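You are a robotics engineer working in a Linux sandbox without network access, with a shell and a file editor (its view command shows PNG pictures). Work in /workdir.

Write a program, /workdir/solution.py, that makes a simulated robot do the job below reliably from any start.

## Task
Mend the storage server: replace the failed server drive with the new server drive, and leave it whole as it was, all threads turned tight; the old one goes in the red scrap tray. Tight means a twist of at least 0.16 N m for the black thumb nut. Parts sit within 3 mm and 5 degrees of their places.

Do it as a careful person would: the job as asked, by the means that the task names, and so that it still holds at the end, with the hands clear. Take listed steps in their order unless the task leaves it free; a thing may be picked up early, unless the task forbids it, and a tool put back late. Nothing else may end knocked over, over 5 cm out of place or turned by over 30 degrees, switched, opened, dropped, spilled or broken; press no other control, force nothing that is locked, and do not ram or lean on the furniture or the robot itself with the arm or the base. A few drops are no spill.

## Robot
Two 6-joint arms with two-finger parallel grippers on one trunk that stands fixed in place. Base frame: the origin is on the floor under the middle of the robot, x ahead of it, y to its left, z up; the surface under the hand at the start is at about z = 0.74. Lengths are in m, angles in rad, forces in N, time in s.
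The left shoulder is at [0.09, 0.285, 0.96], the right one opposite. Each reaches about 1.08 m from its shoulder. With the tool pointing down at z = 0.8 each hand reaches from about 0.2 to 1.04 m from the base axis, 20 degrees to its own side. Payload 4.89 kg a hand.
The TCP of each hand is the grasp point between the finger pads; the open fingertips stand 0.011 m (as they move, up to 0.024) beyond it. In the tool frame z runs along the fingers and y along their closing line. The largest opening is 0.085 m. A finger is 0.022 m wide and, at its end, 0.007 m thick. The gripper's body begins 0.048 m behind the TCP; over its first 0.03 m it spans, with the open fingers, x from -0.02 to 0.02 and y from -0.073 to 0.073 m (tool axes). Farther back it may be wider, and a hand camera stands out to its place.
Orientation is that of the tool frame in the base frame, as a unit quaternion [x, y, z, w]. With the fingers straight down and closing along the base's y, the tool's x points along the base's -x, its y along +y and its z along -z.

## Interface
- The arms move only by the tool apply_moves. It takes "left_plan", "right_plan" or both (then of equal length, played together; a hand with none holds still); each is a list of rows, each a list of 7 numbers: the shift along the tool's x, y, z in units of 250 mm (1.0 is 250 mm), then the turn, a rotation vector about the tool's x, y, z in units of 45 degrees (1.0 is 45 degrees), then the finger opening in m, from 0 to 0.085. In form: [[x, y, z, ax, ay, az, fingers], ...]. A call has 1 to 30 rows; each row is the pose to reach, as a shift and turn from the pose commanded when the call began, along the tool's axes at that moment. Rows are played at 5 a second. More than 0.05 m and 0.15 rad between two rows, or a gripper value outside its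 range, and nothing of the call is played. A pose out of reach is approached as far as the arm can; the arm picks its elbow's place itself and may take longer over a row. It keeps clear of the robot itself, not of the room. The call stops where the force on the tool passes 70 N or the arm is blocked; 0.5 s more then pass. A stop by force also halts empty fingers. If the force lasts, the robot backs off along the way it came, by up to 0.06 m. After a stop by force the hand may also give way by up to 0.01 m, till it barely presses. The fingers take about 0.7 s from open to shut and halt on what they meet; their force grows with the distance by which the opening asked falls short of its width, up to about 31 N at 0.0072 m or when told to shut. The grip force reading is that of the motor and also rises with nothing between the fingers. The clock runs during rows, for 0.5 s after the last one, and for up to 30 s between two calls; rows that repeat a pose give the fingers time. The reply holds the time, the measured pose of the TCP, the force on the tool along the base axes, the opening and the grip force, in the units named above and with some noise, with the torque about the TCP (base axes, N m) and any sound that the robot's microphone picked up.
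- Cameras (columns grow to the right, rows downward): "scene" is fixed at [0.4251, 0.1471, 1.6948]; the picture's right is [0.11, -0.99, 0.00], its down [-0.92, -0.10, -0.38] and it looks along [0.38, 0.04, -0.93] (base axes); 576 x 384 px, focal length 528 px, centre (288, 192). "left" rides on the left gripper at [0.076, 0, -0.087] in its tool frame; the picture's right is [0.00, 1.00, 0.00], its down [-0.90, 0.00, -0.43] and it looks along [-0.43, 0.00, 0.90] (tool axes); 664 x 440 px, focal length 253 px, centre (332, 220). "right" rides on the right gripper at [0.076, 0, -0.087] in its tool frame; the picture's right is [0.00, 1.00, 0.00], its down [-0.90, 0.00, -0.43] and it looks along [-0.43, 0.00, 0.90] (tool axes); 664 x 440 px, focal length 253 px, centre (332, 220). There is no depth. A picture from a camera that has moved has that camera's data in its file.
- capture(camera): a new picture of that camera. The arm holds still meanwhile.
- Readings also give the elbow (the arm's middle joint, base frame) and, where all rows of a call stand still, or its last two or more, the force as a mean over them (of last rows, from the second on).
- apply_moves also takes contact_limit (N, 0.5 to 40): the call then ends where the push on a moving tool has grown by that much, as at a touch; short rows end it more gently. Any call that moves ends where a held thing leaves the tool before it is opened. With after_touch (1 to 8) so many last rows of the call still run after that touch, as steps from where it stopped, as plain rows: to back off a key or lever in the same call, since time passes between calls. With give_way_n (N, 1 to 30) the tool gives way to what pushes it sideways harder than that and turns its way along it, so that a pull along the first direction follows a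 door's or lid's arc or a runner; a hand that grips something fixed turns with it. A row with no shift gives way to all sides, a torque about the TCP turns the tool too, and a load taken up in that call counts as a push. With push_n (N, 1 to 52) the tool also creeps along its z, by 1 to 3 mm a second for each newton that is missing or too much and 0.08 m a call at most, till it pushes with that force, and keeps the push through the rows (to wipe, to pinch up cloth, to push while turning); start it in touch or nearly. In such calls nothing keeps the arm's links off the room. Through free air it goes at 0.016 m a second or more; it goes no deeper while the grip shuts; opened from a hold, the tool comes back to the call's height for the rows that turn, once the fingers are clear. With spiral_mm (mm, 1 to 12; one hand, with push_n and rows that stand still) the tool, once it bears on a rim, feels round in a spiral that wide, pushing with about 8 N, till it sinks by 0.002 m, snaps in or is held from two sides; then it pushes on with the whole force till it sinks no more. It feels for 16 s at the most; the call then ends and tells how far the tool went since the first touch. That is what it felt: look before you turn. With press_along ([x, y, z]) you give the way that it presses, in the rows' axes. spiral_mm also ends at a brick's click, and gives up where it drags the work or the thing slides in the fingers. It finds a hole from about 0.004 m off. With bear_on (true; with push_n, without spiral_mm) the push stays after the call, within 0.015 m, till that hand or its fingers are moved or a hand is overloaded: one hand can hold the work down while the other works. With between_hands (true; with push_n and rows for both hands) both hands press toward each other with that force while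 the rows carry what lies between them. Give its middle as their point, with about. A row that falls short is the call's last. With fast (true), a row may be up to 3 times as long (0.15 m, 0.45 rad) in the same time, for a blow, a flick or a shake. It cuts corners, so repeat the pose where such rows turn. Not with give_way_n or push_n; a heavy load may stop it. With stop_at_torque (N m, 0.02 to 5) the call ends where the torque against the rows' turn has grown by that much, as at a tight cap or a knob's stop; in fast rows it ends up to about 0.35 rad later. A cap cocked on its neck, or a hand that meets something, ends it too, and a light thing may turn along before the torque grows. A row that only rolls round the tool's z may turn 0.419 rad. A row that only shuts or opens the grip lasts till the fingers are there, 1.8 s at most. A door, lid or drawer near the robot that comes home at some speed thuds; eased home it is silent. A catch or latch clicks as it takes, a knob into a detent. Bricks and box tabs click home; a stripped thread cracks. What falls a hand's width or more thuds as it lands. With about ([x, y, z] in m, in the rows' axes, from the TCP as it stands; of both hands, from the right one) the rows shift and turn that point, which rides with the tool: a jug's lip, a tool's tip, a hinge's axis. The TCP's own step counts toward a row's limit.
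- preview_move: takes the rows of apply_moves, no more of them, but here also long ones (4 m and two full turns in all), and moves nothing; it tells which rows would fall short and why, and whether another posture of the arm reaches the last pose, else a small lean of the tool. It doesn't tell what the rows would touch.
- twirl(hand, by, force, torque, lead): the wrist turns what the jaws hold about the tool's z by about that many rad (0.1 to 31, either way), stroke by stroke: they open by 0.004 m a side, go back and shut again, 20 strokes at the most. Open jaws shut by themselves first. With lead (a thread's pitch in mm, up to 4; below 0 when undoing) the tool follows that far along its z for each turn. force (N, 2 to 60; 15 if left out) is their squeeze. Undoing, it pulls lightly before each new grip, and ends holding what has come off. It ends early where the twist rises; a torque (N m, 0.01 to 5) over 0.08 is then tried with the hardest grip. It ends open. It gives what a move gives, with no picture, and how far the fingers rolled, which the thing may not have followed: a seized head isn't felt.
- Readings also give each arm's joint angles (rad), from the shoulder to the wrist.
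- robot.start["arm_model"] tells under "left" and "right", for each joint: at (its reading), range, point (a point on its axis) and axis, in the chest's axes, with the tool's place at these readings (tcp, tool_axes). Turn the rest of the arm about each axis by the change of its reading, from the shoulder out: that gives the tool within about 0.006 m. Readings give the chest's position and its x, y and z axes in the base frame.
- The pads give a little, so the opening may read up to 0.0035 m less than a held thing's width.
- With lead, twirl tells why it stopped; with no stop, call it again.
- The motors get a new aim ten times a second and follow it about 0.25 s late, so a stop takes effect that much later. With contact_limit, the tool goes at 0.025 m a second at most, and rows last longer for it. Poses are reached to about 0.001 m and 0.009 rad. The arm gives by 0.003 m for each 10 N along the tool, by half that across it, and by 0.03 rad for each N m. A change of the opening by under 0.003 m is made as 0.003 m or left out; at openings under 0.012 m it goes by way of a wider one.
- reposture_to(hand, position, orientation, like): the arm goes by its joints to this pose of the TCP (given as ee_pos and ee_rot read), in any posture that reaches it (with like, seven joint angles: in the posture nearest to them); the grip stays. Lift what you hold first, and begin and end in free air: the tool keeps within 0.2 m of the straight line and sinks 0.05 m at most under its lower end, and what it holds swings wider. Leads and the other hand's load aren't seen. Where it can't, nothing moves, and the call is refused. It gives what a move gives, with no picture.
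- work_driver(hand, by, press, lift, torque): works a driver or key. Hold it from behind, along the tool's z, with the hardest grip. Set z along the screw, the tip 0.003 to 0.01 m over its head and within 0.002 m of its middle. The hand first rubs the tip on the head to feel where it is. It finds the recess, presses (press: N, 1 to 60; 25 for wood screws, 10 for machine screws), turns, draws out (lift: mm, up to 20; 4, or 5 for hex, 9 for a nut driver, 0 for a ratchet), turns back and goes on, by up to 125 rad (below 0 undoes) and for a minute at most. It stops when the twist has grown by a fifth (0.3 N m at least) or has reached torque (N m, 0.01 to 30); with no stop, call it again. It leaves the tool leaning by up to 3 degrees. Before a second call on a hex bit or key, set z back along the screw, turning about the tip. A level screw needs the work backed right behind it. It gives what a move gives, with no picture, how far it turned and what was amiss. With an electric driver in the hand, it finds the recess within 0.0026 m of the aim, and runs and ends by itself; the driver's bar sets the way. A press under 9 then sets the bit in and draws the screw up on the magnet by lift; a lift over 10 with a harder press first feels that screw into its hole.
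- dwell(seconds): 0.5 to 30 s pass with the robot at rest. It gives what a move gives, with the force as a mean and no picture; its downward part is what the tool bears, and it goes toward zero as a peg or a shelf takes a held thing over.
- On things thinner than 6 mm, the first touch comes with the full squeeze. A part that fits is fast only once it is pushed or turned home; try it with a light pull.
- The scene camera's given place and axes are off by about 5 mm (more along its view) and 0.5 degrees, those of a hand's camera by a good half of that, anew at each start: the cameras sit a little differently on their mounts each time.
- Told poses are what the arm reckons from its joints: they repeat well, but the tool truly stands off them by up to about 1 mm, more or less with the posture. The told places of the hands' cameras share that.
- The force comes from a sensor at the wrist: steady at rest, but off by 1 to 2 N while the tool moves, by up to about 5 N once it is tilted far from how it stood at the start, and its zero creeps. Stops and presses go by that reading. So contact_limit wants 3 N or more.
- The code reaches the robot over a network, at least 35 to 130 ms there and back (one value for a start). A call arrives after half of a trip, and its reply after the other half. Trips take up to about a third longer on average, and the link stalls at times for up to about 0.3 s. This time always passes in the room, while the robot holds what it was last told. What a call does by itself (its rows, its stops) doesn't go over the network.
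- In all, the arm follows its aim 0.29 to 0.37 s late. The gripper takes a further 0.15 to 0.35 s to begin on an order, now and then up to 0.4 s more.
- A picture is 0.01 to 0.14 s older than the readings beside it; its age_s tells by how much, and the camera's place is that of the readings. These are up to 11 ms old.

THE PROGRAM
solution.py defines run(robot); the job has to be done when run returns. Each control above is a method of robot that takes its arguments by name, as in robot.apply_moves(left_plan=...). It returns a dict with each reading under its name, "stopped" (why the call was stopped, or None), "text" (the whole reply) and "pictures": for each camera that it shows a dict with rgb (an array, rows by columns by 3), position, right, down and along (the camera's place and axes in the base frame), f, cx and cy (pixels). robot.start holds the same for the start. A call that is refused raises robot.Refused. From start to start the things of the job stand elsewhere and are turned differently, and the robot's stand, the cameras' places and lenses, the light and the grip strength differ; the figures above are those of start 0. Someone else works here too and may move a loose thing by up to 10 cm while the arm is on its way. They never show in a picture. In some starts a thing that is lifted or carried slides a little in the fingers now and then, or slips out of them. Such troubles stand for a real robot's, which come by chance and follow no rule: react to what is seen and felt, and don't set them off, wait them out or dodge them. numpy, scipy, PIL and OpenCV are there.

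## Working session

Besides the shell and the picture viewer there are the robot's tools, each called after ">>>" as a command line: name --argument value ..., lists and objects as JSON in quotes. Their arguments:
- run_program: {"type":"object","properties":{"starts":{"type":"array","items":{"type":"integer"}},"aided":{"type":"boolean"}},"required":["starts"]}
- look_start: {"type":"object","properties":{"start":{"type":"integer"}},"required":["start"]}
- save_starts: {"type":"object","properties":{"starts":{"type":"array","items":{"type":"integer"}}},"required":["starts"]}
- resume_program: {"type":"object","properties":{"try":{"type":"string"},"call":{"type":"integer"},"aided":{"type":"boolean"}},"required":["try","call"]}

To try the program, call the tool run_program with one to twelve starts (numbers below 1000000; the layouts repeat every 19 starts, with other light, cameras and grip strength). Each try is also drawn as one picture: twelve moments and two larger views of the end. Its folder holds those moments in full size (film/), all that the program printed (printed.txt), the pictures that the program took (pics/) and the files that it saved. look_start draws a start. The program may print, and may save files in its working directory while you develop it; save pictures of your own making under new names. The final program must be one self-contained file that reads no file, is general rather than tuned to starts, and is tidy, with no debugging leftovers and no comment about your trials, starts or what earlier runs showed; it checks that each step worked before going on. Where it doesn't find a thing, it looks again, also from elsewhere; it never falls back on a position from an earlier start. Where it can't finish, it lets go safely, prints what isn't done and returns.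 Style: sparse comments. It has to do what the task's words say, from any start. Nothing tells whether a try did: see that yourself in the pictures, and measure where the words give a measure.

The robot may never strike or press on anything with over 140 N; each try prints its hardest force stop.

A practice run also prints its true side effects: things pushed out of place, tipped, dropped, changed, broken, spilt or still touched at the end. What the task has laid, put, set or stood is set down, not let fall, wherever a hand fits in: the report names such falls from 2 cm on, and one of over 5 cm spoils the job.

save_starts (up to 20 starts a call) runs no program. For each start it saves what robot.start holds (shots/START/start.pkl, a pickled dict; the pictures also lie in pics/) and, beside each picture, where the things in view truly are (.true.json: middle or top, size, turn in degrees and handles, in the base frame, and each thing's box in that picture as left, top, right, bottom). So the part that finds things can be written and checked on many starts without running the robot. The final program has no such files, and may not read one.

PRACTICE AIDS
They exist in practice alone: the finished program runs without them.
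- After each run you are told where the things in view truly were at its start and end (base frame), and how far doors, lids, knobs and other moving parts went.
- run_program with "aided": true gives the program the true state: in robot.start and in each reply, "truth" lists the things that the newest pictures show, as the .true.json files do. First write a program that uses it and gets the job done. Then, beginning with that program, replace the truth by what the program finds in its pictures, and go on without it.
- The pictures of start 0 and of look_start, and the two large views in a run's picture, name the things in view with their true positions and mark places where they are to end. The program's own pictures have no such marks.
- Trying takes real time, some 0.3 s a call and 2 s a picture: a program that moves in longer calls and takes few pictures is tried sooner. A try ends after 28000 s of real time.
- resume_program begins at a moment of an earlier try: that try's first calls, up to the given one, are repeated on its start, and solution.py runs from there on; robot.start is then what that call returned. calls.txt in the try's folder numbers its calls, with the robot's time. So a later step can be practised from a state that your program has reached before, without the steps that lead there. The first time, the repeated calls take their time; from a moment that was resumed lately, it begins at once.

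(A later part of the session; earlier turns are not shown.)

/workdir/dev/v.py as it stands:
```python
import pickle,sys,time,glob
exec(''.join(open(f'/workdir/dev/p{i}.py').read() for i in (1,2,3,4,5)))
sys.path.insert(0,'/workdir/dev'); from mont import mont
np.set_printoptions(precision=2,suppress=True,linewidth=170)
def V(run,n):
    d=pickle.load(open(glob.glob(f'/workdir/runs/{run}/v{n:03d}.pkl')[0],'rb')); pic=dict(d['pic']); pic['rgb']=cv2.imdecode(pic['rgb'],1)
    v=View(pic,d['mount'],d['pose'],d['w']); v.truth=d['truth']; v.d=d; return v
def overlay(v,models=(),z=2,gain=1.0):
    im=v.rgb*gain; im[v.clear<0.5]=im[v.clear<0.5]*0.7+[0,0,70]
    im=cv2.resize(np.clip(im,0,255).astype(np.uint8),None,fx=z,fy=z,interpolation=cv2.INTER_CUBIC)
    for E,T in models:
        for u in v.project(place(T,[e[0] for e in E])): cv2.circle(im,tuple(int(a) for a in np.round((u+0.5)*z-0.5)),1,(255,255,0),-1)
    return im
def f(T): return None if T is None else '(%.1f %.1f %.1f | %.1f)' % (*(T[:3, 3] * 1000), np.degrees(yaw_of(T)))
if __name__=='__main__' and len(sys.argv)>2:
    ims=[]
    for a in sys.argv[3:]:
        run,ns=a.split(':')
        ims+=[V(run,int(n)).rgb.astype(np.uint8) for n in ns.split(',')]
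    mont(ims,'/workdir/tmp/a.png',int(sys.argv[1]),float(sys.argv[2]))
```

```bash
cd /workdir; cat dev/p3.py
```

```text
# Heights over the bench, and sizes. The server's frame lies in the middle of its hood's top, y along it.
BENCH = 0.74
SERVER_TOP, HOOD_HEIGHT = 0.118, 0.048
NUT_HEIGHT, NUT_COLLAR, NUT_RADIUS, COLLAR_RADIUS = 0.018, 0.005, 0.0117, 0.006
KNURL = UP * (NUT_COLLAR + NUT_HEIGHT) / 2
STUDS, BAYS, BAY_TOP = (0.07, -0.07), (0.045, 0.015, -0.015, -0.045), -0.008
DRIVE_LENGTH, SPARE_TOP, TRAY_FLOOR, TRAY_RIM = 0.1, 0.104, 0.004, 0.028
DRIVE_SIZE, DRIVE_MIDDLE = (0.07, 0.0094, DRIVE_LENGTH), -UP * DRIVE_LENGTH / 2
TRAY_HALF = (0.075, 0.06)
PITCH, THREAD = 0.0008, 0.005
VENT_PITCH = 0.006
ALL_YAWS = np.radians(np.arange(-90, 90, 6))

Part = namedtuple('Part', 'name half bottom top colour', defaults=[None])
NUT = Part('nut', (NUT_RADIUS, NUT_RADIUS), 0, NUT_HEIGHT)
HOOD = Part('hood', (0.05, 0.084), -HOOD_HEIGHT, 0)
FAILED = Part('failed drive', (0.035, 0.005), -DRIVE_LENGTH, 0, 'red')
SPARE = FAILED._replace(name='new drive', colour='green')
SERVER = Part('server', HOOD.half, -SERVER_TOP, 0)
HANDLE = Part('handle', (0.008, 0.027), 0, 0.02)

HOOD_EDGES = outline(0, 0, 0, 0.05, 0.084, (14, 20), 'grey', 0) + [
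    e for x in (-0.03, 0.03) for k in range(-8, 9)
    for e in outline(x, VENT_PITCH * k, 0, 0.011, 0.001, (3, 1), 'grey', -1, limit=0.0025)]
HOOD_PATTERN = ('white', (0.056, 0.09), [
    (0, 0, 0.056, 0.09, 0.4), (0, 0, 0.05, 0.084, 1), (0, 0, 0.009, 0.027, 0.1),
    (0.03, 0, 0.011, 0.05, 0.65), (-0.03, 0, 0.011, 0.05, 0.65),
    (0, 0.07, 0.012, None, 0.55), (0, -0.07, 0.012, None, 0.55)])
HOLDER_PATTERN = ('green', (0.072, 0.054), [(0, 0, 0.06, 0.0425, 1), (0, 0, 0.035, 0.012, 0.7)])
STRIP_PATTERN = ('green', (0.036, 0.0075), [(0, 0, 0.03, 0.0042, 1), (0, 0, 0.006, 0.003, 0.5)])
TRAY_PATTERN = ('red', (0.087, 0.072), [(0, 0, *TRAY_HALF, 1)])
TRAY_EDGES = outline(0, 0, 0, *TRAY_HALF, (15, 12), 'red', 1)
NUT_PATTERN = ('lit', (0.021, 0.021), [(0, 0, 0.021, 0.021, 1), (0, 0, 0.0135, None, 0)])
NUT_HULLS = [[(radius * np.cos(a), radius * np.sin(a), z) for a in np.arange(24) * PI / 12 for z in ends]
             for radius, ends in ((NUT_RADIUS, (NUT_COLLAR, NUT_HEIGHT)), (COLLAR_RADIUS, (0, NUT_COLLAR)))]
# A nut comes to rest upright, upside down, on collar and knurl, or on its side: (tilt, heading).
NUT_POSTURES = [(0, 0), (PI, 0)] + [(tilt, k * PI / 18) for tilt in (0.72, PI / 2) for k in range(36)]


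def strip_edges(y=0.0, z=0.0, channel='green'):
    return outline(0, y, z, 0.0302, 0.0042, (12, 4), channel, 1)


def nut_edges(view, T):
    """The outline of an upright nut (frame at its foot): far half of the top, near half of the knurl's base."""
    camera = place(np.linalg.inv(T), view.camera()[:3, 3])
    towards = np.arctan2(camera[1], camera[0])
    half = np.linspace(-1.45, 1.45, 21)
    return (arc(0, 0, NUT_HEIGHT, NUT_RADIUS, towards + PI + half, 'lit', -1)
            + arc(0, 0, NUT_COLLAR, NUT_RADIUS, towards + half, 'lit', -1))


def like(T, reference):
    """T, turned by half a turn if that brings it nearer to the reference."""
    return T if abs(wrap(yaw_of(T) - yaw_of(reference))) <= PI / 2 else T @ frame(yaw=PI)


def attempts(guess):
    """Search windows (radius, yaws), first the near one."""
    yield 0.012, yaw_of(guess) + np.radians(np.arange(-6, 7, 3))
    yield 0.13, yaw_of(guess) + ALL_YAWS


def fit_hood(view, T, freedom):
    T, share = fit([view], HOOD_EDGES, T, freedom)
    for _ in range(3):
        # The vents repeat, so the fit may have caught the wrong ones.
        shift = max(range(-12, 13), key=lambda k: support(view, HOOD_EDGES, T @ frame((0, k * VENT_PITCH, 0))))
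        if shift == 0:
            break
        T, share = fit([view], HOOD_EDGES, T @ frame((0, shift * VENT_PITCH, 0)), freedom, (0.002, 0.001))
    return T, share


def see_hood(view, guess, freedom=FREE):
    best, most = fit_hood(view, guess, freedom)
    slope = frame(-guess[:3, 3]) @ guess @ frame(yaw=-yaw_of(guess))
    for radius, yaws in attempts(guess):
        if most > 0.86:
            break
        for _, T in search(view, HOOD_PATTERN, guess[:3, 3], radius, yaws, 0.002, 2, slope):
            T, share = fit_hood(view, T, freedom)
            if share > most:
                best, most = T, share
    return best if most > 0.75 else None


def see_server(view, guess):
    """The closed server, whose height is known."""
    hood = see_hood(view, guess, LEVEL)
    return None if hood is None else at_height(hood, guess[2, 3])


def see_case(view, guess, bays=BAYS):
    """The open server, by the strips of the drives in these bays and by its rim."""
    pattern = ('vivid', (0.04, 0.08), [(0, y, 0.03, 0.0042, 1) for y in bays])
    strips = [e for y in bays for e in strip_edges(y, BAY_TOP, 'vivid')]
    rim = outline(0, 0, -HOOD_HEIGHT, 0.0501, 0.0842, (8, 12), 'grey', 0)
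    for radius, yaws in attempts(guess):
        fits = [fit([view], strips, T @ frame((x, 0, -BAY_TOP)), LEVEL, (0.003, 0.002, 0.001))
                for _, T in search(view, pattern, guess[:3, 3] + BAY_TOP * UP, radius, yaws, 0.0015, 3)
                for x in (0, -0.004, 0.004)]
        for T, share in sorted(fits, key=lambda m: -m[1]):
            if share > 0.55 and agreement(view, rim, T, 0.002) > 0.3 and abs(T[2, 3] - guess[2, 3]) < 0.005:
                return at_height(T, guess[2, 3])
    return None


def see_strip(view, guess, radius):
    yaws = yaw_of(guess) + np.radians(np.arange(-9, 10, 3))
    for score, T in search(view, STRIP_PATTERN, guess[:3, 3], radius, yaws, 0.001):
        T, share = fit([view], strip_edges(), T, FLAT, (0.003, 0.002, 0.001))
        if score > 0.4 and share > 0.6:
            return T
    return None


def holders(view, centre, radius, yaws):
    """Places where the new drive may stand, as (score, frame of its top)."""
    found = []
    for score, T in search(view, HOLDER_PATTERN, centre - (SPARE_TOP - 0.006) * UP, radius, yaws, 0.003, 3):
        T = raised(T, SPARE_TOP - 0.006)
        strips = search(view, STRIP_PATTERN, T[:3, 3], 0.015, yaw_of(T) + np.radians([-8, -4, 0, 4, 8]), 0.0015)
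        found += [((score + more) / 2, top) for more, top in strips]
    return sorted(found, key=lambda m: -m[0])


def see_spare(view, guess):
    found = see_strip(view, guess, 0.008)
    if found is None:
        for score, T in holders(view, guess[:3, 3], 0.13, yaw_of(guess) + ALL_YAWS):
            found = see_strip(view, T, 0.005) if score > 0.45 else None
            if found is not None:
                break
    return found


def see_tray(view, guess):
    """The tray by its rim, whatever lies in it."""
    starts = [guess]
    for yaws in np.array_split(yaw_of(guess) + ALL_YAWS, 5):
        starts += [T for _, T in search(view, TRAY_PATTERN, guess[:3, 3], 0.13, yaws, 0.003, 3)]
    rim = [0.96 * e[0] for e in TRAY_EDGES]
    fits = [fit([view], TRAY_EDGES, T, FLAT, (0.012, 0.008, 0.004, 0.002)) for T in starts]
    trays = [T for T, share in fits if share > 0.55 and view.mean('red', place(T, rim)) > 20]
    return max(trays, key=lambda T: support(view, TRAY_EDGES, T, 0.002), default=None)


def see_nut(view, guess):
    """An upright nut close to the guess."""
    for score, match in search(view, NUT_PATTERN, guess[:3, 3] + KNURL, 0.01, [0], 0.0015):
        for T in (frame(-KNURL) @ match, frame(guess[:3, 3])):
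            T, share = fit([view], nut_edges(view, T), T, (0.03, 0.03) + (1e-5,) * 4, (0.004, 0.002, 0.001))
            if score > 0.45 and share > 0.65:
                return T
    return None


def underside(nut):
    return place(nut, NUT_HULLS)[..., 2].min()


def shows_mark(view, top):
    """Whether this face bears the white line of a nut's top."""
    rings = [[(r * np.cos(a), r * np.sin(a), 0) for a in np.arange(36) * PI / 18] for r in (0.004, 0.006, 0.008)]
    white = view.sample(view.channels['white'], view.project(place(top, rings)))
    return np.median(white.max(1)) - np.median(white) > 50


def nut_posture(views, point):
    """How a nut lies near this point of a level surface, by its silhouettes; returns (likeness, frame)."""
    plane, step, size = frame(point + KNURL), 0.0005, 54
    sights = []
    for view in views:
        lit, seen = view.plan_view(view.channels['lit'], plane, (0.037, 0.037), step)
        if seen.mean() > 0.3:
            dark = np.clip((0.6 - lit / (np.percentile(lit[seen], 70) + 1)) / 0.12, -1, 1)
            sights.append((view.camera()[:3, 3], np.float32(dark * seen), np.float32(seen)))
    best = (0.0, None)
    for tilt, heading in NUT_POSTURES if len(sights) > 1 else []:
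        T = frame(point, heading) @ twist([0, 0, 0, 0, tilt, 0]) @ frame(-KNURL)
        T = raised(T, point[2] - underside(T))
        match, weight = 0, 0
        for eye, dark, seen in sights:
            shape = np.zeros((2 * size + 1, 2 * size + 1), np.float32)
            for rays in place(T, NUT_HULLS) - eye:
                cast = eye + rays * (plane[2, 3] - eye[2]) / rays[:, 2:] - point
                cv2.fillConvexPoly(shape, cv2.convexHull(np.int32(np.round(cast[:, 1::-1] / step + size))), 1)
            around = cv2.dilate(shape, np.ones((13, 13), np.uint8))
            match = match + cv2.matchTemplate(dark, 2 * shape - around, cv2.TM_CCORR)
            weight = weight + np.maximum(cv2.matchTemplate(seen, around, cv2.TM_CCORR), 0.6 * around.sum())
        likeness = match / weight
        if likeness.max() > best[0]:
            shift = np.subtract(np.unravel_index(likeness.argmax(), likeness.shape), len(likeness) // 2) * step
            best = (likeness.max(), frame((*shift, 0)) @ T)
    likeness, T = best
    if T is not None and abs(T[2, 2]) > 0.99:
        top = frame((*T[:2, 3], point[2] + NUT_HEIGHT))
        upright = sum(shows_mark(view, top) for view in views) >= 2
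        T = raised(top, -NUT_HEIGHT) if upright else top @ twist([0, 0, 0, PI, 0, 0])
    return likeness, T


def dark_spots(views, centre):
    """Points of the level surface through the centre where something like a nut shows."""
    spots = []
    for view in views:
        for score, T in search(view, NUT_PATTERN, centre + KNURL, 0.2, [0], 0.002, 6):
            point = T[:3, 3] - KNURL
            if score > 0.4 and all(np.linalg.norm(point - other) > 0.008 for other in spots):
                spots.append(point)
    return spots


def stud_is_bare(view, server, stud):
    ring = [(0.007 * np.cos(a), stud + 0.007 * np.sin(a), 0.02) for a in np.arange(12) * PI / 6]
    sheet = [(x, 0.9 * stud, 0) for x in (-0.04, -0.03, -0.02, 0.02, 0.03, 0.04)]
    return view.mean('lit', place(server, ring)) > 0.4 * view.mean('lit', place(server, sheet))


def strip_colour(view, T):
    points = place(T, [(x, 0, 0) for x in np.linspace(-0.028, 0.028, 29)])
    return next((colour for colour in ('red', 'green') if view.mean(colour, points) > 20), None)


def redness(view, T, half):
    """The share of red in a level patch, as far as it is in view."""
    red, seen = view.plan_view(view.channels['red'] - 0.25 * view.channels['grey'], T, half, 0.002)
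    return np.mean(red[seen] > 5) if seen.mean() > 0.2 else 1.0


def tray_is_there(view, tray):
    return redness(view, tray, (0.072, 0.057)) > 0.85


def tray_is_empty(view, tray):
    return redness(view, raised(tray, TRAY_FLOOR + 0.01 - TRAY_RIM), (0.05, 0.035)) > 0.75


def held_nut(view, guess):
    """The nut between the fingers; the picture tells its shift along the tool's x, the height is taken as given."""
    rim = [e for e in nut_edges(view, guess) if abs(e[2][0]) > 0.6]
    T, share = fit([view], rim, guess, (0.005,) + (1e-5,) * 5, (0.006, 0.003, 0.0015))
    return T if share > 0.5 else None


def held_drive(view, guess):
    """A drive pinched by its faces (frame at its top), seen on its edge."""
    near = np.sign(place(np.linalg.inv(guess), view.camera()[:3, 3])[0])
    x, half = 0.035 * near, 0.0047
    model = strip_edges() + edge((x, -half, -DRIVE_LENGTH), (x, half, -DRIVE_LENGTH), (0, 0, -1), 4, 'grey', -1)
    for s in (-1, 1):
        model += edge((x, s * half, -0.02), (x, s * half, -DRIVE_LENGTH), (0, s, 0), 12, 'grey', -1)
    T, share = fit([view], model, guess, (0.01, 0.0005, 0.01, 0.01, 0.1, 0.005), (0.012, 0.008, 0.004, 0.002, 0.001))
    return T if share > 0.6 else None


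def drive_marks(colour):
    """Strip, circuit board and label, as (frame on the drive, half size, channel). The label faces -y."""
    label = [(-0.0175, 0.0165, 'red'), (-0.0635, 0.0295, 'white')] if colour == 'red' else [(-0.047, 0.046, 'white')]
    return [(frame(), (0.0302, 0.0042), colour), (twist([0, 0.0047, -0.0715, -PI / 2, 0, 0]), (0.032, 0.0225), 'blue'),
            *((twist([0, -0.0047, z, PI / 2, 0, 0]), (0.033, half), channel) for z, half, channel in label)]


def drive_edges(colour, view, T):
    """What a camera sees of a drive: the marks turned towards it, and the silhouette."""
    eye = place(np.linalg.inv(T), view.camera()[:3, 3])
    model = []
    for mark, half, channel in drive_marks(colour):
        if place(np.linalg.inv(mark), eye)[2] > 0.2 * np.linalg.norm(eye):
            for point, along, outward, *rest in outline(0, 0, 0, *half, (6, 1 + int(140 * half[1])), channel, 1):
                model.append((place(mark, point), mark[:3, :3] @ along, mark[:3, :3] @ outward, *rest))
    size = np.diag(DRIVE_SIZE) / 2
    for axis, i, j in product(range(3), (-1, 1), (-1, 1)):
        a, b = i * size[axis - 1], j * size[axis - 2]
        middle = DRIVE_MIDDLE + a + b
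        if (eye - middle) @ a * ((eye - middle) @ b) < 0:
            model += edge(middle - size[axis], middle + size[axis], 0.7 * np.sign(a + b),
                          1 + int(70 * DRIVE_SIZE[axis]), 'lit', -1)
    return model


def loose_drive(views, colour, plausible):
    """A drive with a strip of this colour, however it lies, as (score, frame); plausible(frame, slack) limits where."""
    model, marks = partial(drive_edges, colour), drive_marks(colour)

    def score(T, span=0.001):
        found = [find_edges(view, model, T, span) for view in views]
        return sum((len(match[0]) + good) / 2 - 0.36 * seen for match, good, seen in found)

    def refine(starts):
        fits = [fit(views, model, T, FREE, (0.012, 0.008, 0.005, 0.003, 0.002, 0.001))[0] for T in starts]
        return [T for T in fits if plausible(T, 0.004)]
    starts = [T @ np.linalg.inv(mark) for view in views for mark, half, channel in marks + [(*marks[0][:2], 'lit')]
              for quad in quadrilaterals(view, channel) for T in rectangles(view, quad, half)]
    starts = sorted((T for T in starts if plausible(T, 0.02)), key=lambda T: -score(T, 0.004))
    best = max(refine(starts[:40]), key=score, default=None)
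    if best is None:
        return 0, None
    flips = [best @ twist([0, 0, z, *turn]) for z, turn in ((-0.094, (0, PI, 0)), (-0.1, (PI, 0, 0)), (0, (0, 0, PI)))]
    best = max([best] + refine(flips), key=score)
    return score(best), best


def calibrate(views, hood, mount, height):
    """Finds how the camera sits on the hand from several views of the hood; returns the hood's frame."""
    matches = []
    for view in views:
        T = see_hood(view, hood)
        if T is not None:
            matches.append((view, find_edges(view, HOOD_EDGES, like(T, hood), 0.001)[0]))
    if len(matches) < len(views) - 1:
        return None
    start = frame((*hood[:2, 3], height), yaw_of(hood))

    def residual(x):
        T = start @ frame(x[:3], x[3])
        return np.concatenate([soften(misfit(v, m, T, x[4:]), 0.5) for v, m in matches]
                              + [x[4:] / 0.005, 3 * soften(x[2:3] / 0.001, 1.0)])
    x = least_squares(residual, np.r_[np.zeros(4), mount], x_scale=0.001).x
    T = start @ frame(x[:3], x[3])
    if max(np.median(np.abs(misfit(v, m, T, x[4:]))) for v, m in matches) > 0.5:
        return None
    mount[:] = x[4:]
    return T


class Floor:
    """Where the bench is bare, judged by its colour."""
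    STEP, HALF = 0.005, (0.4, 0.5)

    def __init__(self, views, origin):
        self.origin = origin
        xs, ys = (np.arange(-round(h / self.STEP), round(h / self.STEP) + 1) * self.STEP for h in self.HALF)
        self.points = np.stack(np.meshgrid(xs + origin[0], ys + origin[1], indexing='ij'), -1)
        bare = np.zeros(self.points.shape[:2], bool)
        near = np.linalg.norm(self.points - origin[:2], axis=-1) < 0.25
        for view in views:
            image, seen = view.plan_view(cv2.GaussianBlur(view.rgb, (0, 0), 1.0), frame(origin), self.HALF, self.STEP)
            total = image.sum(-1) + 1
            hue = image[..., ::2] / total[..., None]
            lit = seen & near & (total > 120)
            if lit.sum() < 100:
                continue
            counts, *bins = np.histogram2d(*hue[lit].T, bins=50, range=[(0, 0.3), (0.3, 0.7)])
            if counts.max() < 5:
                continue
            peak = np.unravel_index(cv2.GaussianBlur(counts, (0, 0), 1.5).argmax(), counts.shape)
            alike = np.linalg.norm(hue - [b[k] + (b[1] - b[0]) / 2 for b, k in zip(bins, peak)], axis=-1) < 0.04
            level = total / np.median(total[alike & lit])
            bare |= seen & alike & (level > 0.5) & (level < 1.7)
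        self.bare = cv2.medianBlur(bare.astype(np.uint8), 3)

    def is_bare(self, point):
        return self.bare.flat[np.linalg.norm(self.points - point[:2], axis=-1).argmin()]

    def room(self, boxes):
        """Distance of each point from the nearest thing or edge."""
        bare = self.bare.copy()
        for T, half, _ in boxes:
            local = (self.points - T[:2, 3]) @ frame(yaw=yaw_of(T))[:2, :2]
            bare[np.all(np.abs(local) < half, -1)] = 0
        bare[[0, -1]] = bare[:, [0, -1]] = 0
        return cv2.distanceTransform(bare, cv2.DIST_L2, 5) * self.STEP

    def places(self, boxes, half, yaws, margin, near):
        """Frames on the bench for a footprint, the roomiest (up to the margin) and nearest first."""
        room = self.room(boxes)
        ticks = np.arange(-20, 21) * self.STEP
        cells = np.stack(np.meshgrid(ticks, ticks, indexing='ij'), -1)
        cost = 0.03 * np.linalg.norm(self.points - near[:2], axis=-1) + 0.02 * self.points[..., 0]
        merits = []
        for rank, yaw in enumerate(yaws):
            footprint = np.all(np.abs(cells @ frame(yaw=yaw)[:2, :2]) <= half, -1)
            left = cv2.erode(room, footprint.astype(np.uint8))
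            merits.append(np.where(left > 0.3 * margin, np.minimum(left, margin) - cost - 0.0002 * rank, -np.inf))
        merits = np.array(merits)[:, ::2, ::2]
        for index in np.argsort(-merits, axis=None)[:np.isfinite(merits).sum()]:
            k, i, j = np.unravel_index(index, merits.shape)
            yield frame((*self.points[2 * i, 2 * j], self.origin[2]), yaws[k])
```

```bash
cd /workdir; cat dev/p2.py; cat dev/dbg.py; cat dev/x.py; cat dev/resume.py
```

```text
class View:
    """One picture. `mount` is the camera's correction, shared with its arm and refined in place."""

    def __init__(self, picture, mount=None, tool_pose=None, opening=0.085):
        self.rgb = picture['rgb'].astype(np.float32)
        self.f = picture['f']
        self.centre = np.array([picture['cx'], picture['cy']]) - 0.5
        self.told = frame(picture['position'] if tool_pose is None else place(tool_pose, CAMERA))
        self.told[:3, :3] = np.column_stack([picture[k] for k in ('right', 'down', 'along')])
        self.mount = np.zeros(6) if mount is None else mount
        self.tool = tool_pose
        r, g, b = cv2.split(self.rgb)
        green, red = g - (r + b) / 2, r - (g + b) / 2
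        white = self.rgb.min(-1)
        self.channels = {'grey': (r + g + b) / 3, 'white': white, 'lit': 2 * self.rgb.max(-1) - white,
                         'green': green, 'red': red, 'blue': -green - red, 'vivid': np.maximum(green, red)}
        self.clear = np.ones(r.shape, np.float32)
        if tool_pose is not None:
            self.mask_gripper(opening)

    def camera(self, mount=None):
        return self.told @ twist(self.mount if mount is None else mount)

    def project(self, points, mount=None):
        C = self.camera(mount)
        local = (points - C[:3, 3]) @ C[:3, :3]
        return self.centre + self.f * local[..., :2] / np.maximum(local[..., 2:], 1e-3)

    def mask_gripper(self, opening):
        half, tip = opening / 2, finger_tip(opening)
        boxes = [(0.012, half - 0.001, half + 0.009, tip - 0.04, tip),
                 (0.009, half + 0.006, half + 0.017, tip - 0.04, tip - 0.012),
                 (0.02, half * 0.75, half + 0.012, -0.06, tip - 0.042),
                 (0.012, half * 0.75, half + 0.028, -0.06, tip - 0.04),
                 (0.012, half * 0.4, 0.045 + half * 0.7, -0.075, tip - 0.055),
                 (0.022, 0, 0.04, -0.085, -0.058)]
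        margin = 5 if self.mount.any() else 21
        for side in (-1, 1):
            for x, y0, y1, z0, z1 in boxes:
                self.mask(place(self.tool, [(a, side * b, c) for a in (-x, x) for b in (y0, y1) for c in (z0, z1)]))
        self.clear = cv2.erode(self.clear, np.ones((margin, margin), np.uint8))

    def mask(self, points):
        cv2.fillConvexPoly(self.clear, cv2.convexHull(self.project(points).astype(np.int32)), 0)

    def without(self, solids):
        view = copy.copy(self)
        view.clear = self.clear.copy()
        for points in solids:
            view.mask(points)
        return view

    def sample(self, image, pixels):
        pixels = np.asarray(pixels, np.float32)
        flat = pixels.reshape(-1, pixels.shape[-2], 2)
        values = cv2.remap(image, flat, None, cv2.INTER_LINEAR, borderValue=0)
        return values.reshape(pixels.shape[:-1] + image.shape[2:])

    def plan_view(self, image, T, half, step):
        """The image as it lies on the xy plane of T (rows along x), and where it is seen."""
        xs, ys = (np.arange(-round(h / step), round(h / step) + 1) * step for h in half)
        grid = np.stack([*np.meshgrid(xs, ys, indexing='ij'), np.zeros((len(xs), len(ys)))], -1)
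        pixels = self.project(place(T, grid))
        return self.sample(image, pixels), self.sample(self.clear, pixels) > 0.99

    def mean(self, channel, points):
        pixels = self.project(np.asarray(points))
        seen = self.sample(self.clear, pixels) > 0.99
        return np.median(self.sample(self.channels[channel], pixels)[seen]) if seen.sum() > 2 else np.nan


def finger_tip(opening):
    return np.interp(opening, [0, 0.025, 0.045, 0.07, 0.085], [0.024, 0.0235, 0.0215, 0.016, 0.011])


def edge(start, end, outward, count, channel, sign, limit=1.0):
    """Samples of a straight edge; sign 1 is brighter inside, -1 darker inside, 0 either."""
    start, end = np.array(start, float), np.array(end, float)
    along = (end - start) / np.linalg.norm(end - start)
    return [(start + (end - start) * t, along, np.array(outward, float), channel, sign, limit)
            for t in (np.arange(count) + 1) / (count + 1)]


def outline(x, y, z, hx, hy, counts, channel, sign, limit=1.0):
    edges = []
    for s in (-1, 1):
        edges += edge((x - hx, y + s * hy, z), (x + hx, y + s * hy, z), (0, s, 0), counts[0], channel, sign, limit)
        edges += edge((x + s * hx, y - hy, z), (x + s * hx, y + hy, z), (s, 0, 0), counts[1], channel, sign)
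    return edges


def arc(x, y, z, radius, angles, channel, sign):
    return [(np.array([x + radius * c, y + radius * s, z]), np.array([-s, c, 0]), np.array([c, s, 0]),
             channel, sign, 1.0) for c, s in zip(np.cos(angles), np.sin(angles))]


def find_edges(view, model, T, span):
    """Looks across each model edge for the picture's edge; also counts the edges that agree and those in view."""
    model = [e for e in (model(view, T) if callable(model) else model) if e[5] >= span]
    points, along, outward, channel, sign, _ = (np.array(column) for column in zip(*model))
    at = view.project(place(T, points))
    tangent = view.project(place(T, points + 1e-4 * along)) - at
    tangent /= np.linalg.norm(tangent, axis=1, keepdims=True)
    normal = tangent[:, ::-1] * [1, -1]
    scale = np.sum((view.project(place(T, points + 1e-4 * outward)) - at) * normal, 1) / 1e-4
    normal *= np.sign(scale)[:, None]
    reach = np.clip(np.abs(scale) * span, 1.6, 24)
    offsets = np.arange(-np.ceil(reach.max()) - 1.5, np.ceil(reach.max()) + 1.6, 0.5)
    line = at[:, None] + offsets[:, None] * normal[:, None]
    profile = np.zeros(line.shape[:2])
    for name in set(channel):
        rows = channel == name
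        profile[rows] = np.mean([view.sample(view.channels[name], line[rows] + k * tangent[rows, None])
                                 for k in (-1, 0, 1)], 0)
    drop = profile[:, :-3] - profile[:, 3:]
    drop = np.where(sign[:, None] == 0, np.abs(drop), drop * sign[:, None])
    offsets = (offsets[:-3] + offsets[3:]) / 2
    clear = view.sample(view.clear, line) > 0.99
    peak = np.zeros_like(drop, bool)
    peak[:, 1:-1] = (drop[:, 1:-1] >= drop[:, :-2]) & (drop[:, 1:-1] > drop[:, 2:])
    near = np.abs(offsets) / reach[:, None]
    merit = drop * (1 - 0.5 * near ** 2) * (peak & (near <= 1) & clear[:, :-3] & clear[:, 3:])
    best = np.clip(merit.argmax(1), 1, len(offsets) - 2)
    rows = np.arange(len(best))
    seen = view.sample(view.clear, at) > 0.99
    found = seen & (merit[rows, best] > 6)
    a, b, c = (drop[rows, best + k] for k in (-1, 0, 1))
    shift = offsets[best] + 0.25 * (a - c) / np.minimum(a - 2 * b + c, -1e-6)
    pixels = at + shift[:, None] * normal
    return (points[found], pixels[found], normal[found]), np.sum(found & (np.abs(shift) < 0.8)), seen.sum()


def agreement(view, model, T, span=0.001):
    _, good, seen = find_edges(view, model, T, span)
    return good / max(seen, 0.25 * len(model(view, T) if callable(model) else model))


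def support(view, model, T, span=0.001):
    _, good, seen = find_edges(view, model, T, span)
    return 2 * good - seen


def misfit(view, match, T, mount=None):
    points, pixels, normals = match
    return np.sum((view.project(place(T, points), mount) - pixels) * normals, 1)


def soften(residual, scale):
    return scale * np.sign(residual) * np.sqrt(np.log1p((residual / scale) ** 2))


FLAT = (0.03, 0.03, 1e-5, 1e-5, 1e-5, 0.2)
LEVEL = (0.03, 0.03, 0.002, 1e-5, 1e-5, 0.2)
FREE = (0.03, 0.03, 0.02, 0.1, 0.1, 0.2)


def fit(views, model, guess, freedom=FLAT, spans=(0.006, 0.004, 0.002, 0.001)):
    """Refines a pose on the edges of the views; returns it with the share of edges that agree."""
    freedom = np.array(freedom)
    x = np.zeros(6)
    for span in spans:
        T = guess @ twist(x * freedom)
        matches = [find_edges(v, model, T, span)[0] for v in views]
        scale = max(0.4, span * 400)

        def residual(values):
            moved = guess @ twist(values * freedom)
            return np.concatenate([soften(misfit(v, m, moved), scale) for v, m in zip(views, matches)] + [values])
        x = least_squares(residual, x, method='lm', max_nfev=100).x
    T = guess @ twist(x * freedom)
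    return T, np.mean([agreement(v, model, T, spans[-1]) for v in views])


def quadrilaterals(view, channel):
    """The corners, clockwise, of four-sided patches that stand out in a channel."""
    image = cv2.resize(view.channels[channel], None, fx=2, fy=2, interpolation=cv2.INTER_CUBIC)
    found = []
    for level in 12 * 1.17 ** np.arange(19):
        for contour in cv2.findContours(np.uint8(image > level), cv2.RETR_LIST, cv2.CHAIN_APPROX_SIMPLE)[0]:
            area = -cv2.contourArea(contour, oriented=True)
            if area > 500:
                quad = cv2.approxPolyDP(cv2.convexHull(contour), 0.13 * np.sqrt(area), True)
                if len(quad) == 4 and 0.72 < area / cv2.contourArea(quad) < 1.3:
                    quad = quad[:, 0] / 2 - 0.25
                    if all(np.abs(np.sort(quad, 0) - np.sort(other, 0)).max() > 1.5 for other in found):
                        found.append(quad)
    return found


def rectangles(view, quad, half):
    """The frames at which a rectangle of this half size would look like the quadrilateral; also level ones."""
    points = np.array([(-1, -1, 0), (-1, 1, 0), (1, 1, 0), (1, -1, 0)]) * (*half, 0)
    C = view.camera()
    for k in range(4):
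        pixels = (np.roll(quad, k, 0) - view.centre) / view.f
        _, turns, shifts, errors = cv2.solvePnPGeneric(points, pixels, np.eye(3), None, flags=cv2.SOLVEPNP_IPPE)
        for turn, shift, error in zip(turns, shifts, np.ravel(errors)):
            if error * view.f < 2.5:
                yield C @ twist(np.r_[shift[:, 0], turn[:, 0]])
        rays = np.c_[pixels, np.ones(4)] @ C[:3, :3].T
        rays /= -rays[:, 2:]
        seen, true = (rays - rays.mean(0))[:, :2] @ (1, 1j), points[:, :2] @ (1, 1j)
        ratio = np.vdot(true, seen) / np.vdot(true, true)
        if np.abs(seen / ratio - true).max() < 0.004:
            yield frame(C[:3, 3] + rays.mean(0) / abs(ratio), np.angle(ratio))


def draw(patches, xs, ys, step):
    image = np.zeros((len(xs), len(ys)), np.float32)
    for x, y, hx, hy, value in patches:
        if hy is None:
            inside = hx - np.hypot(xs[:, None] - x, ys - y)
        else:
            inside = np.minimum(hx - abs(xs[:, None] - x), hy - abs(ys - y))
        image += np.clip(inside / step + 0.5, 0, 1) * (value - image)
    return image


def search(view, pattern, centre, radius, yaws, step, count=1, slope=np.eye(4)):
    """The best matches of a flat pattern around a point, as (score, frame), best first."""
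    channel, half, patches = pattern
    xs, ys = (np.arange(-round(h / step), round(h / step) + 1) * step for h in half)
    template = cv2.GaussianBlur(draw(patches, xs, ys, step), (0, 0), 1.0)
    apart = min(half)
    found = []
    for yaw in yaws:
        T = frame(centre) @ slope @ frame(yaw=yaw)
        image, seen = view.plan_view(view.channels[channel], T, np.add(half, radius), step)
        if not seen.any():
            continue
        image[~seen] = np.median(image[seen])
        image = cv2.GaussianBlur(image, (0, 0), 1.0)
        score = cv2.matchTemplate(image, template, cv2.TM_CCOEFF_NORMED)
        middle = np.s_[len(xs) // 2:len(xs) // 2 + score.shape[0], len(ys) // 2:len(ys) // 2 + score.shape[1]]
        level, square, share = (cv2.blur(a, template.shape[::-1])[middle] for a in (image, image ** 2, 1.0 * seen))
        spread = np.sqrt(np.maximum(square - level ** 2, 0))
        score *= spread / np.hypot(spread, 5) * np.clip(share * 2, 0, 1)
        for _ in range(count):
            i, j = np.unravel_index(score.argmax(), score.shape)
            offset = np.subtract((i, j), np.array(score.shape) // 2) * step
            found.append((score[i, j], T @ frame((*offset, 0))))
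            cv2.circle(score, (int(j), int(i)), int(apart / step), -1, -1)
    best = []
    for score, T in sorted(found, key=lambda m: -m[0]):
        if all(gap(T, other) > apart for _, other in best):
            best.append((score, T))
    return best[:count]


# ---------------------------------------------------------------- development logging
import pickle as _pk, sys as _sys
np.set_printoptions(precision=1, suppress=True, linewidth=200)
_S = dict(t=0, truth={}, n=0, calls=-2, step=0, seen={})
_LOG = open('log.txt', 'w')
def _p(*a):
    print('%4d %4.0f' % (_S['calls'], _S['t']), *a, file=_LOG, flush=True)
def _f(T):
    if T is None: return 'None'
    return '(%.1f %.1f %.1f | %.1f)' % (*(T[:3, 3] * 1000), np.degrees(yaw_of(T)))
_read = Arm.read
def _read2(self, reply):
    _S['t'] = reply.get('time', 0); _S['calls'] += 1
    try:
        return _read(self, reply)
    finally:
        extra = [l[:150] for l in reply.get('text', '').split('\n') if not l.startswith(('left', 'right', 'chest', 'time')) and l.strip()]
        extra = [l for l in extra if not l.startswith(('stops so far', 'strokes'))]
        extra = ['touch' if 'as much as was asked' in l else l for l in extra]
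        tr = [t for t in reply.get('truth', []) if 'centre' in t and any(k in t['name'] for k in ('hood', 'drive', 'black')) and 'holder' not in t['name']]
        if tr and self.squeeze > 5:
            t = min(tr, key=lambda t: np.linalg.norm(t['centre'] - place(self.pose, (0, 0, 0.03))))
            extra.insert(0, 'HELD %s %s tilt %s' % (t['name'][-5:], np.round(place(np.linalg.inv(self.pose), t['centre']) * 1000), t.get('tilt')))
        fr = _sys._getframe(1); names = []
        while fr and len(names) < 3:
            if fr.f_code.co_name not in ('play', '<lambda>') and not fr.f_code.co_name.startswith('_'): names.append(fr.f_code.co_name)
            fr = fr.f_back
        _p(self.hand[0], '<'.join(names), _f(self.pose), 'ln %.0f' % np.degrees(lean_of(self.pose)), 'F', np.array(reply[self.hand + '_contact_force']), 'w %.1f g %.0f' % (self.width * 1000, self.squeeze), *(extra if _S['calls'] > 0 else []))
Arm.read = _read2
class _Eye:
    def __init__(self, robot): self.robot = robot
    def capture(self, camera):
        self.r = self.robot.capture(camera=camera); return self.r
_look0 = Arm.look
def _look(self, **k):
    robot = self.robot; self.robot = eye = _Eye(robot)
    try: view = _look0(self, **k)
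    finally: self.robot = robot
    r = eye.r; _S['calls'] += 1; _S['n'] += 1
    pic = r['pictures'][self.hand]
    _S['truth'] = r.get('truth', [])
    ok, jpg = cv2.imencode('.png', pic['rgb'])
    _pk.dump(dict(pic={**pic, 'rgb': jpg}, hand=self.hand, pose=self.pose, w=self.width, mount=self.mount.copy(), truth=_S['truth'], call=_S['calls']), open('v%03d.pkl' % _S['n'], 'wb'))
    now = {}
    for t in _S['truth']:
        if 'centre' in t and any(k in t['name'] for k in ('server', 'black', 'scrap')) and 'leaf' not in t['name'] and not (t['name'] == 'server drive' and abs(t['centre'][2] - 0.8) < 0.0005):
            now['%s%s' % (t['name'].replace('server ', '').replace('black thumb ', '').replace('storage ', '').replace('red scrap ', '').replace(' ', '_'), '(%.0f %.0f %.0f|%.0f%s)' % (*(1000 * np.array(t['centre'])), t['yaw'] + 90, ' tilt %d' % t['tilt'] if t.get('tilt') else ''))] = 1
    _p('   LOOK v%03d' % _S['n'], ' '.join(k for k in now if k not in _S.setdefault('seen', {})))
    _S['seen'].update(now)
    return view
Arm.look = _look
def _wrap(name):
    fn = globals()[name]
    def w(*a, **k):
        r = fn(*a, **k)
        if name.startswith('held') and r is not None:
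            d = np.linalg.inv(a[1]) @ r
            _p('     ', name, 'shift', d[:3, 3] * 1000, 'rot', np.degrees(Rotation.from_matrix(d[:3, :3]).as_rotvec()))
        else:
            if name == 'see_hood' and r is not None and len(a) > 2:
                d = untwist(np.linalg.inv(a[1]) @ r); _p('      hood shift', d[:3] * 1000, np.degrees(d[3:]))
            _p('     ', name, [_f(T) for T in r] if isinstance(r, list) else _f(r), (a[2] * 1000) if name == 'calibrate' else '')
        return r
    globals()[name] = w
for _n in ('see_hood', 'see_case', 'see_spare', 'see_tray', 'see_nut', 'see_server', 'held_nut', 'held_drive', 'calibrate'):
    _wrap(_n)
_red = redness
def redness(*a):
    r = _red(*a); _p('      redness %.2f' % r); return r
_np = nut_posture
def nut_posture(views, point):
    r = _np(views, point)
    _p('      posture', point * 1000, '%.2f' % r[0], _f(r[1]), '' if r[1] is None else 'tilt %.0f' % np.degrees(tilt_of(r[1])))
    return r
_print = print
def print(*a, **k):
    if 'file' not in k: _print('=====', *a, file=_LOG, flush=True); a = ('%d@%.0f' % (_S['calls'], _S['t']),) + a
    _print(*a, **k)

_attempt = Job.attempt
def _attempt2(self, name, step, *more):
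    _S['step'] += 1
    if _S['step'] < _S.get('from', 0): return True
    if _S['step'] == _S.get('from'):
        st = _pk.loads(__import__('zlib').decompress(__import__('base64').b64decode(_S['state'])))
        for a, d in zip(self.arms, st.pop('arms')): a.__dict__.update(d)
        fl = st.pop('floor'); self.__dict__.update(st)
        if fl: self.floor = Floor([], fl[0]); self.floor.bare = fl[1]
    st = dict(self.__dict__, arms=[{k: v for k, v in a.__dict__.items() if k not in ('robot', 'load')} for a in self.arms], floor=self.floor and (self.floor.origin, self.floor.bare))
    _pk.dump((_S['calls'], st), open('state%d.pkl' % _S['step'], 'wb'))
    _print('===== step', _S['step'], name, file=_LOG, flush=True)
    def logged():
        try: step()
        except Exception as e:
            if not isinstance(e, Trouble): __import__('traceback').print_exc()
            raise
    return _attempt(self, name, logged, *more)
Job.attempt = _attempt2

_S['from'] = 6
def _nut_off(self, stud):
    self.nuts = {STUDS[0]: frame((0.697, 0.135, self.bench))}
    self.stray = frame((0.74, -0.04, self.bench))
    for a in self.arms: a.read(a.robot.start); a.opening = a.width
    Job.nut_off = _nut_off0
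    self.recover_nut(stud)
_nut_off0 = Job.nut_off
Job.nut_off = _nut_off
_steps = Job.steps
def _steps2(self):
    s = _steps(self)[:6]
    s[5] = (s[5][0], lambda: self.nut_off(STUDS[1]))
    return s
Job.steps = _steps2
_bp = Job.best_pinch
def _bp2(self, c, o, b):
    arm, pose = _bp(self, c, o, b)
    _p('     PINCH', arm.hand, _f(pose), 'ln %.0f roll %.0f room %.1f ease %.3f' % (np.degrees(lean_of(pose)), np.degrees(roll_of(pose)), 1000 * clearance(pose, o, b), arm.ease([pose])))
    return arm, pose
Job.best_pinch = _bp2
import sys,pickle,zlib,base64,subprocess
run,step=sys.argv[1],int(sys.argv[2])
calls,st=pickle.load(open(f'/workdir/runs/{run}/state{step}.pkl','rb'))
open('/workdir/dev/state.py','w').write("\n_S.update({'from': %d, 'calls': %d, 'state': %r})\n"%(step,calls-2,base64.b64encode(zlib.compress(pickle.dumps(st)))))
subprocess.run(['/workdir/dev/build.sh','dbg','state']+sys.argv[3:]); print('call',calls)
```

```bash
cd /workdir; cat dev/old/x_drive.py; echo -----; cat dev/old/x_wall.py | head -5; echo ----; cat dev/t16.py; cat dev/L; cat dev/sub.py
```

```text
def _drop(job, arm, a, b, rng):
    u = rng.uniform(-0.25, 1.1)
    if u < 0:
        arm.move(raised(arm.aim, (arm.cruising(arm.aim) - arm.height) * -u * 4), 0.02, loose=True)
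    else:
        u = min(u, 1)
        arm.travel(tool(a[:3, 3] + u * (b[:3, 3] - a[:3, 3]), arm.yaw(a) + u * (arm.yaw(b) - arm.yaw(a)), lean_of(a) + u * (lean_of(b) - lean_of(a))))
    where = arm.pose @ arm.held
    print('drop', arm.load.name, '%.2f' % u, _f(where))
    arm.jaws(min(arm.width + 0.008, WIDE))
    arm.rise(1.0)
    job.look_about(where[:2, 3])
    print([(t['name'], t['centre'], t['tilt']) for t in _S['truth'] if 'centre' in t and t['name'].endswith('server drive') and abs(t['centre'][2] - 0.8) > 0.0005])

def run(robot):
    rng = np.random.default_rng(int(robot.start['pictures']['scene']['rgb'].sum()))
    job = Job(robot)
    for s in job.steps()[:8]:
        if not job.attempt(*s): return
    job.attempt('nothing', lambda: None)
    arm = job.pull_drive()
    _drop(job, arm, arm.aim, tool(job.tray[:3, 3] + (0.04, 0, 0)), rng)
    slot = job.server @ frame((0, job.bay, BAY_TOP))
    arm = job.pick_spare(slot)
    _drop(job, arm, arm.aim, delivering(slot @ frame((-0.11 * rng.integers(2), 0, 0)), arm.held), rng)
    job.attempt('drawing back', job.withdraw)
-----

_S['from'] = 6
def _nut_off(self, stud):
    self.nuts = {STUDS[0]: frame((0.697, 0.135, self.bench))}
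    self.stray = frame((0.74, -0.04, self.bench))
----
exec(open('/workdir/dev/v.py').read().split("if __name__")[0])
def load(run,step):
    calls,st=pickle.load(open(f'/workdir/runs/{run}/state{step}.pkl','rb'))
    job=Job.__new__(Job); job.balked=[]; job.arms=[]
    for d in st.pop('arms'):
        a=Arm.__new__(Arm); a.__dict__.update(d); a.load=None; job.arms.append(a)
    fl=st.pop('floor'); job.__dict__.update(st); job.floor=Floor([],fl[0]); job.floor.bare=fl[1]
    return job
if __name__=='__main__':
  job=load('025_start16',5)
  for p in ((0.6961,0.0511),(0.750,0.0495),(0.6885,-0.04)):
    nut=frame((*p,0.757))@twist([0,0,0,PI,0,0]); job.balked=[]
    for k in range(3):
        t=time.time(); b=[b for b in job.boxes() if not covers(*b[:2], nut[:3, 3])]
        arm,pose=job.best_pinch(pinches(nut),AJAR,b)
        print(arm.hand,f(pose),np.degrees(lean_of(pose)),clearance(pose,AJAR,b),place(np.linalg.inv(pose)@nut,KNURL)*1000,time.time()-t); job.balked.append(pose)
#!/bin/bash
awk -v a=$2 -v b=$3 '($1+0>=a && $1+0<=b)' /workdir/runs/$1/log.txt | sed 's/ ln -\?0 / /; s/<attempt[a-z<]*//; s/  */ /g' | cut -c1-${4:-170}
def sub(f,a,b,n=1):
    f='/workdir/dev/'+f+'.py'; s=open(f).read(); assert s.count(a)>=1,(f,a); open(f,'w').write(s.replace(a,b) if n==0 else s.replace(a,b,n))
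def cut(f,a,b,new):
    f='/workdir/dev/'+f+'.py'; s=open(f).read(); i=s.index(a); j=s.index(b,i) if b else len(s); open(f,'w').write(s[:i]+new+s[j:])
```

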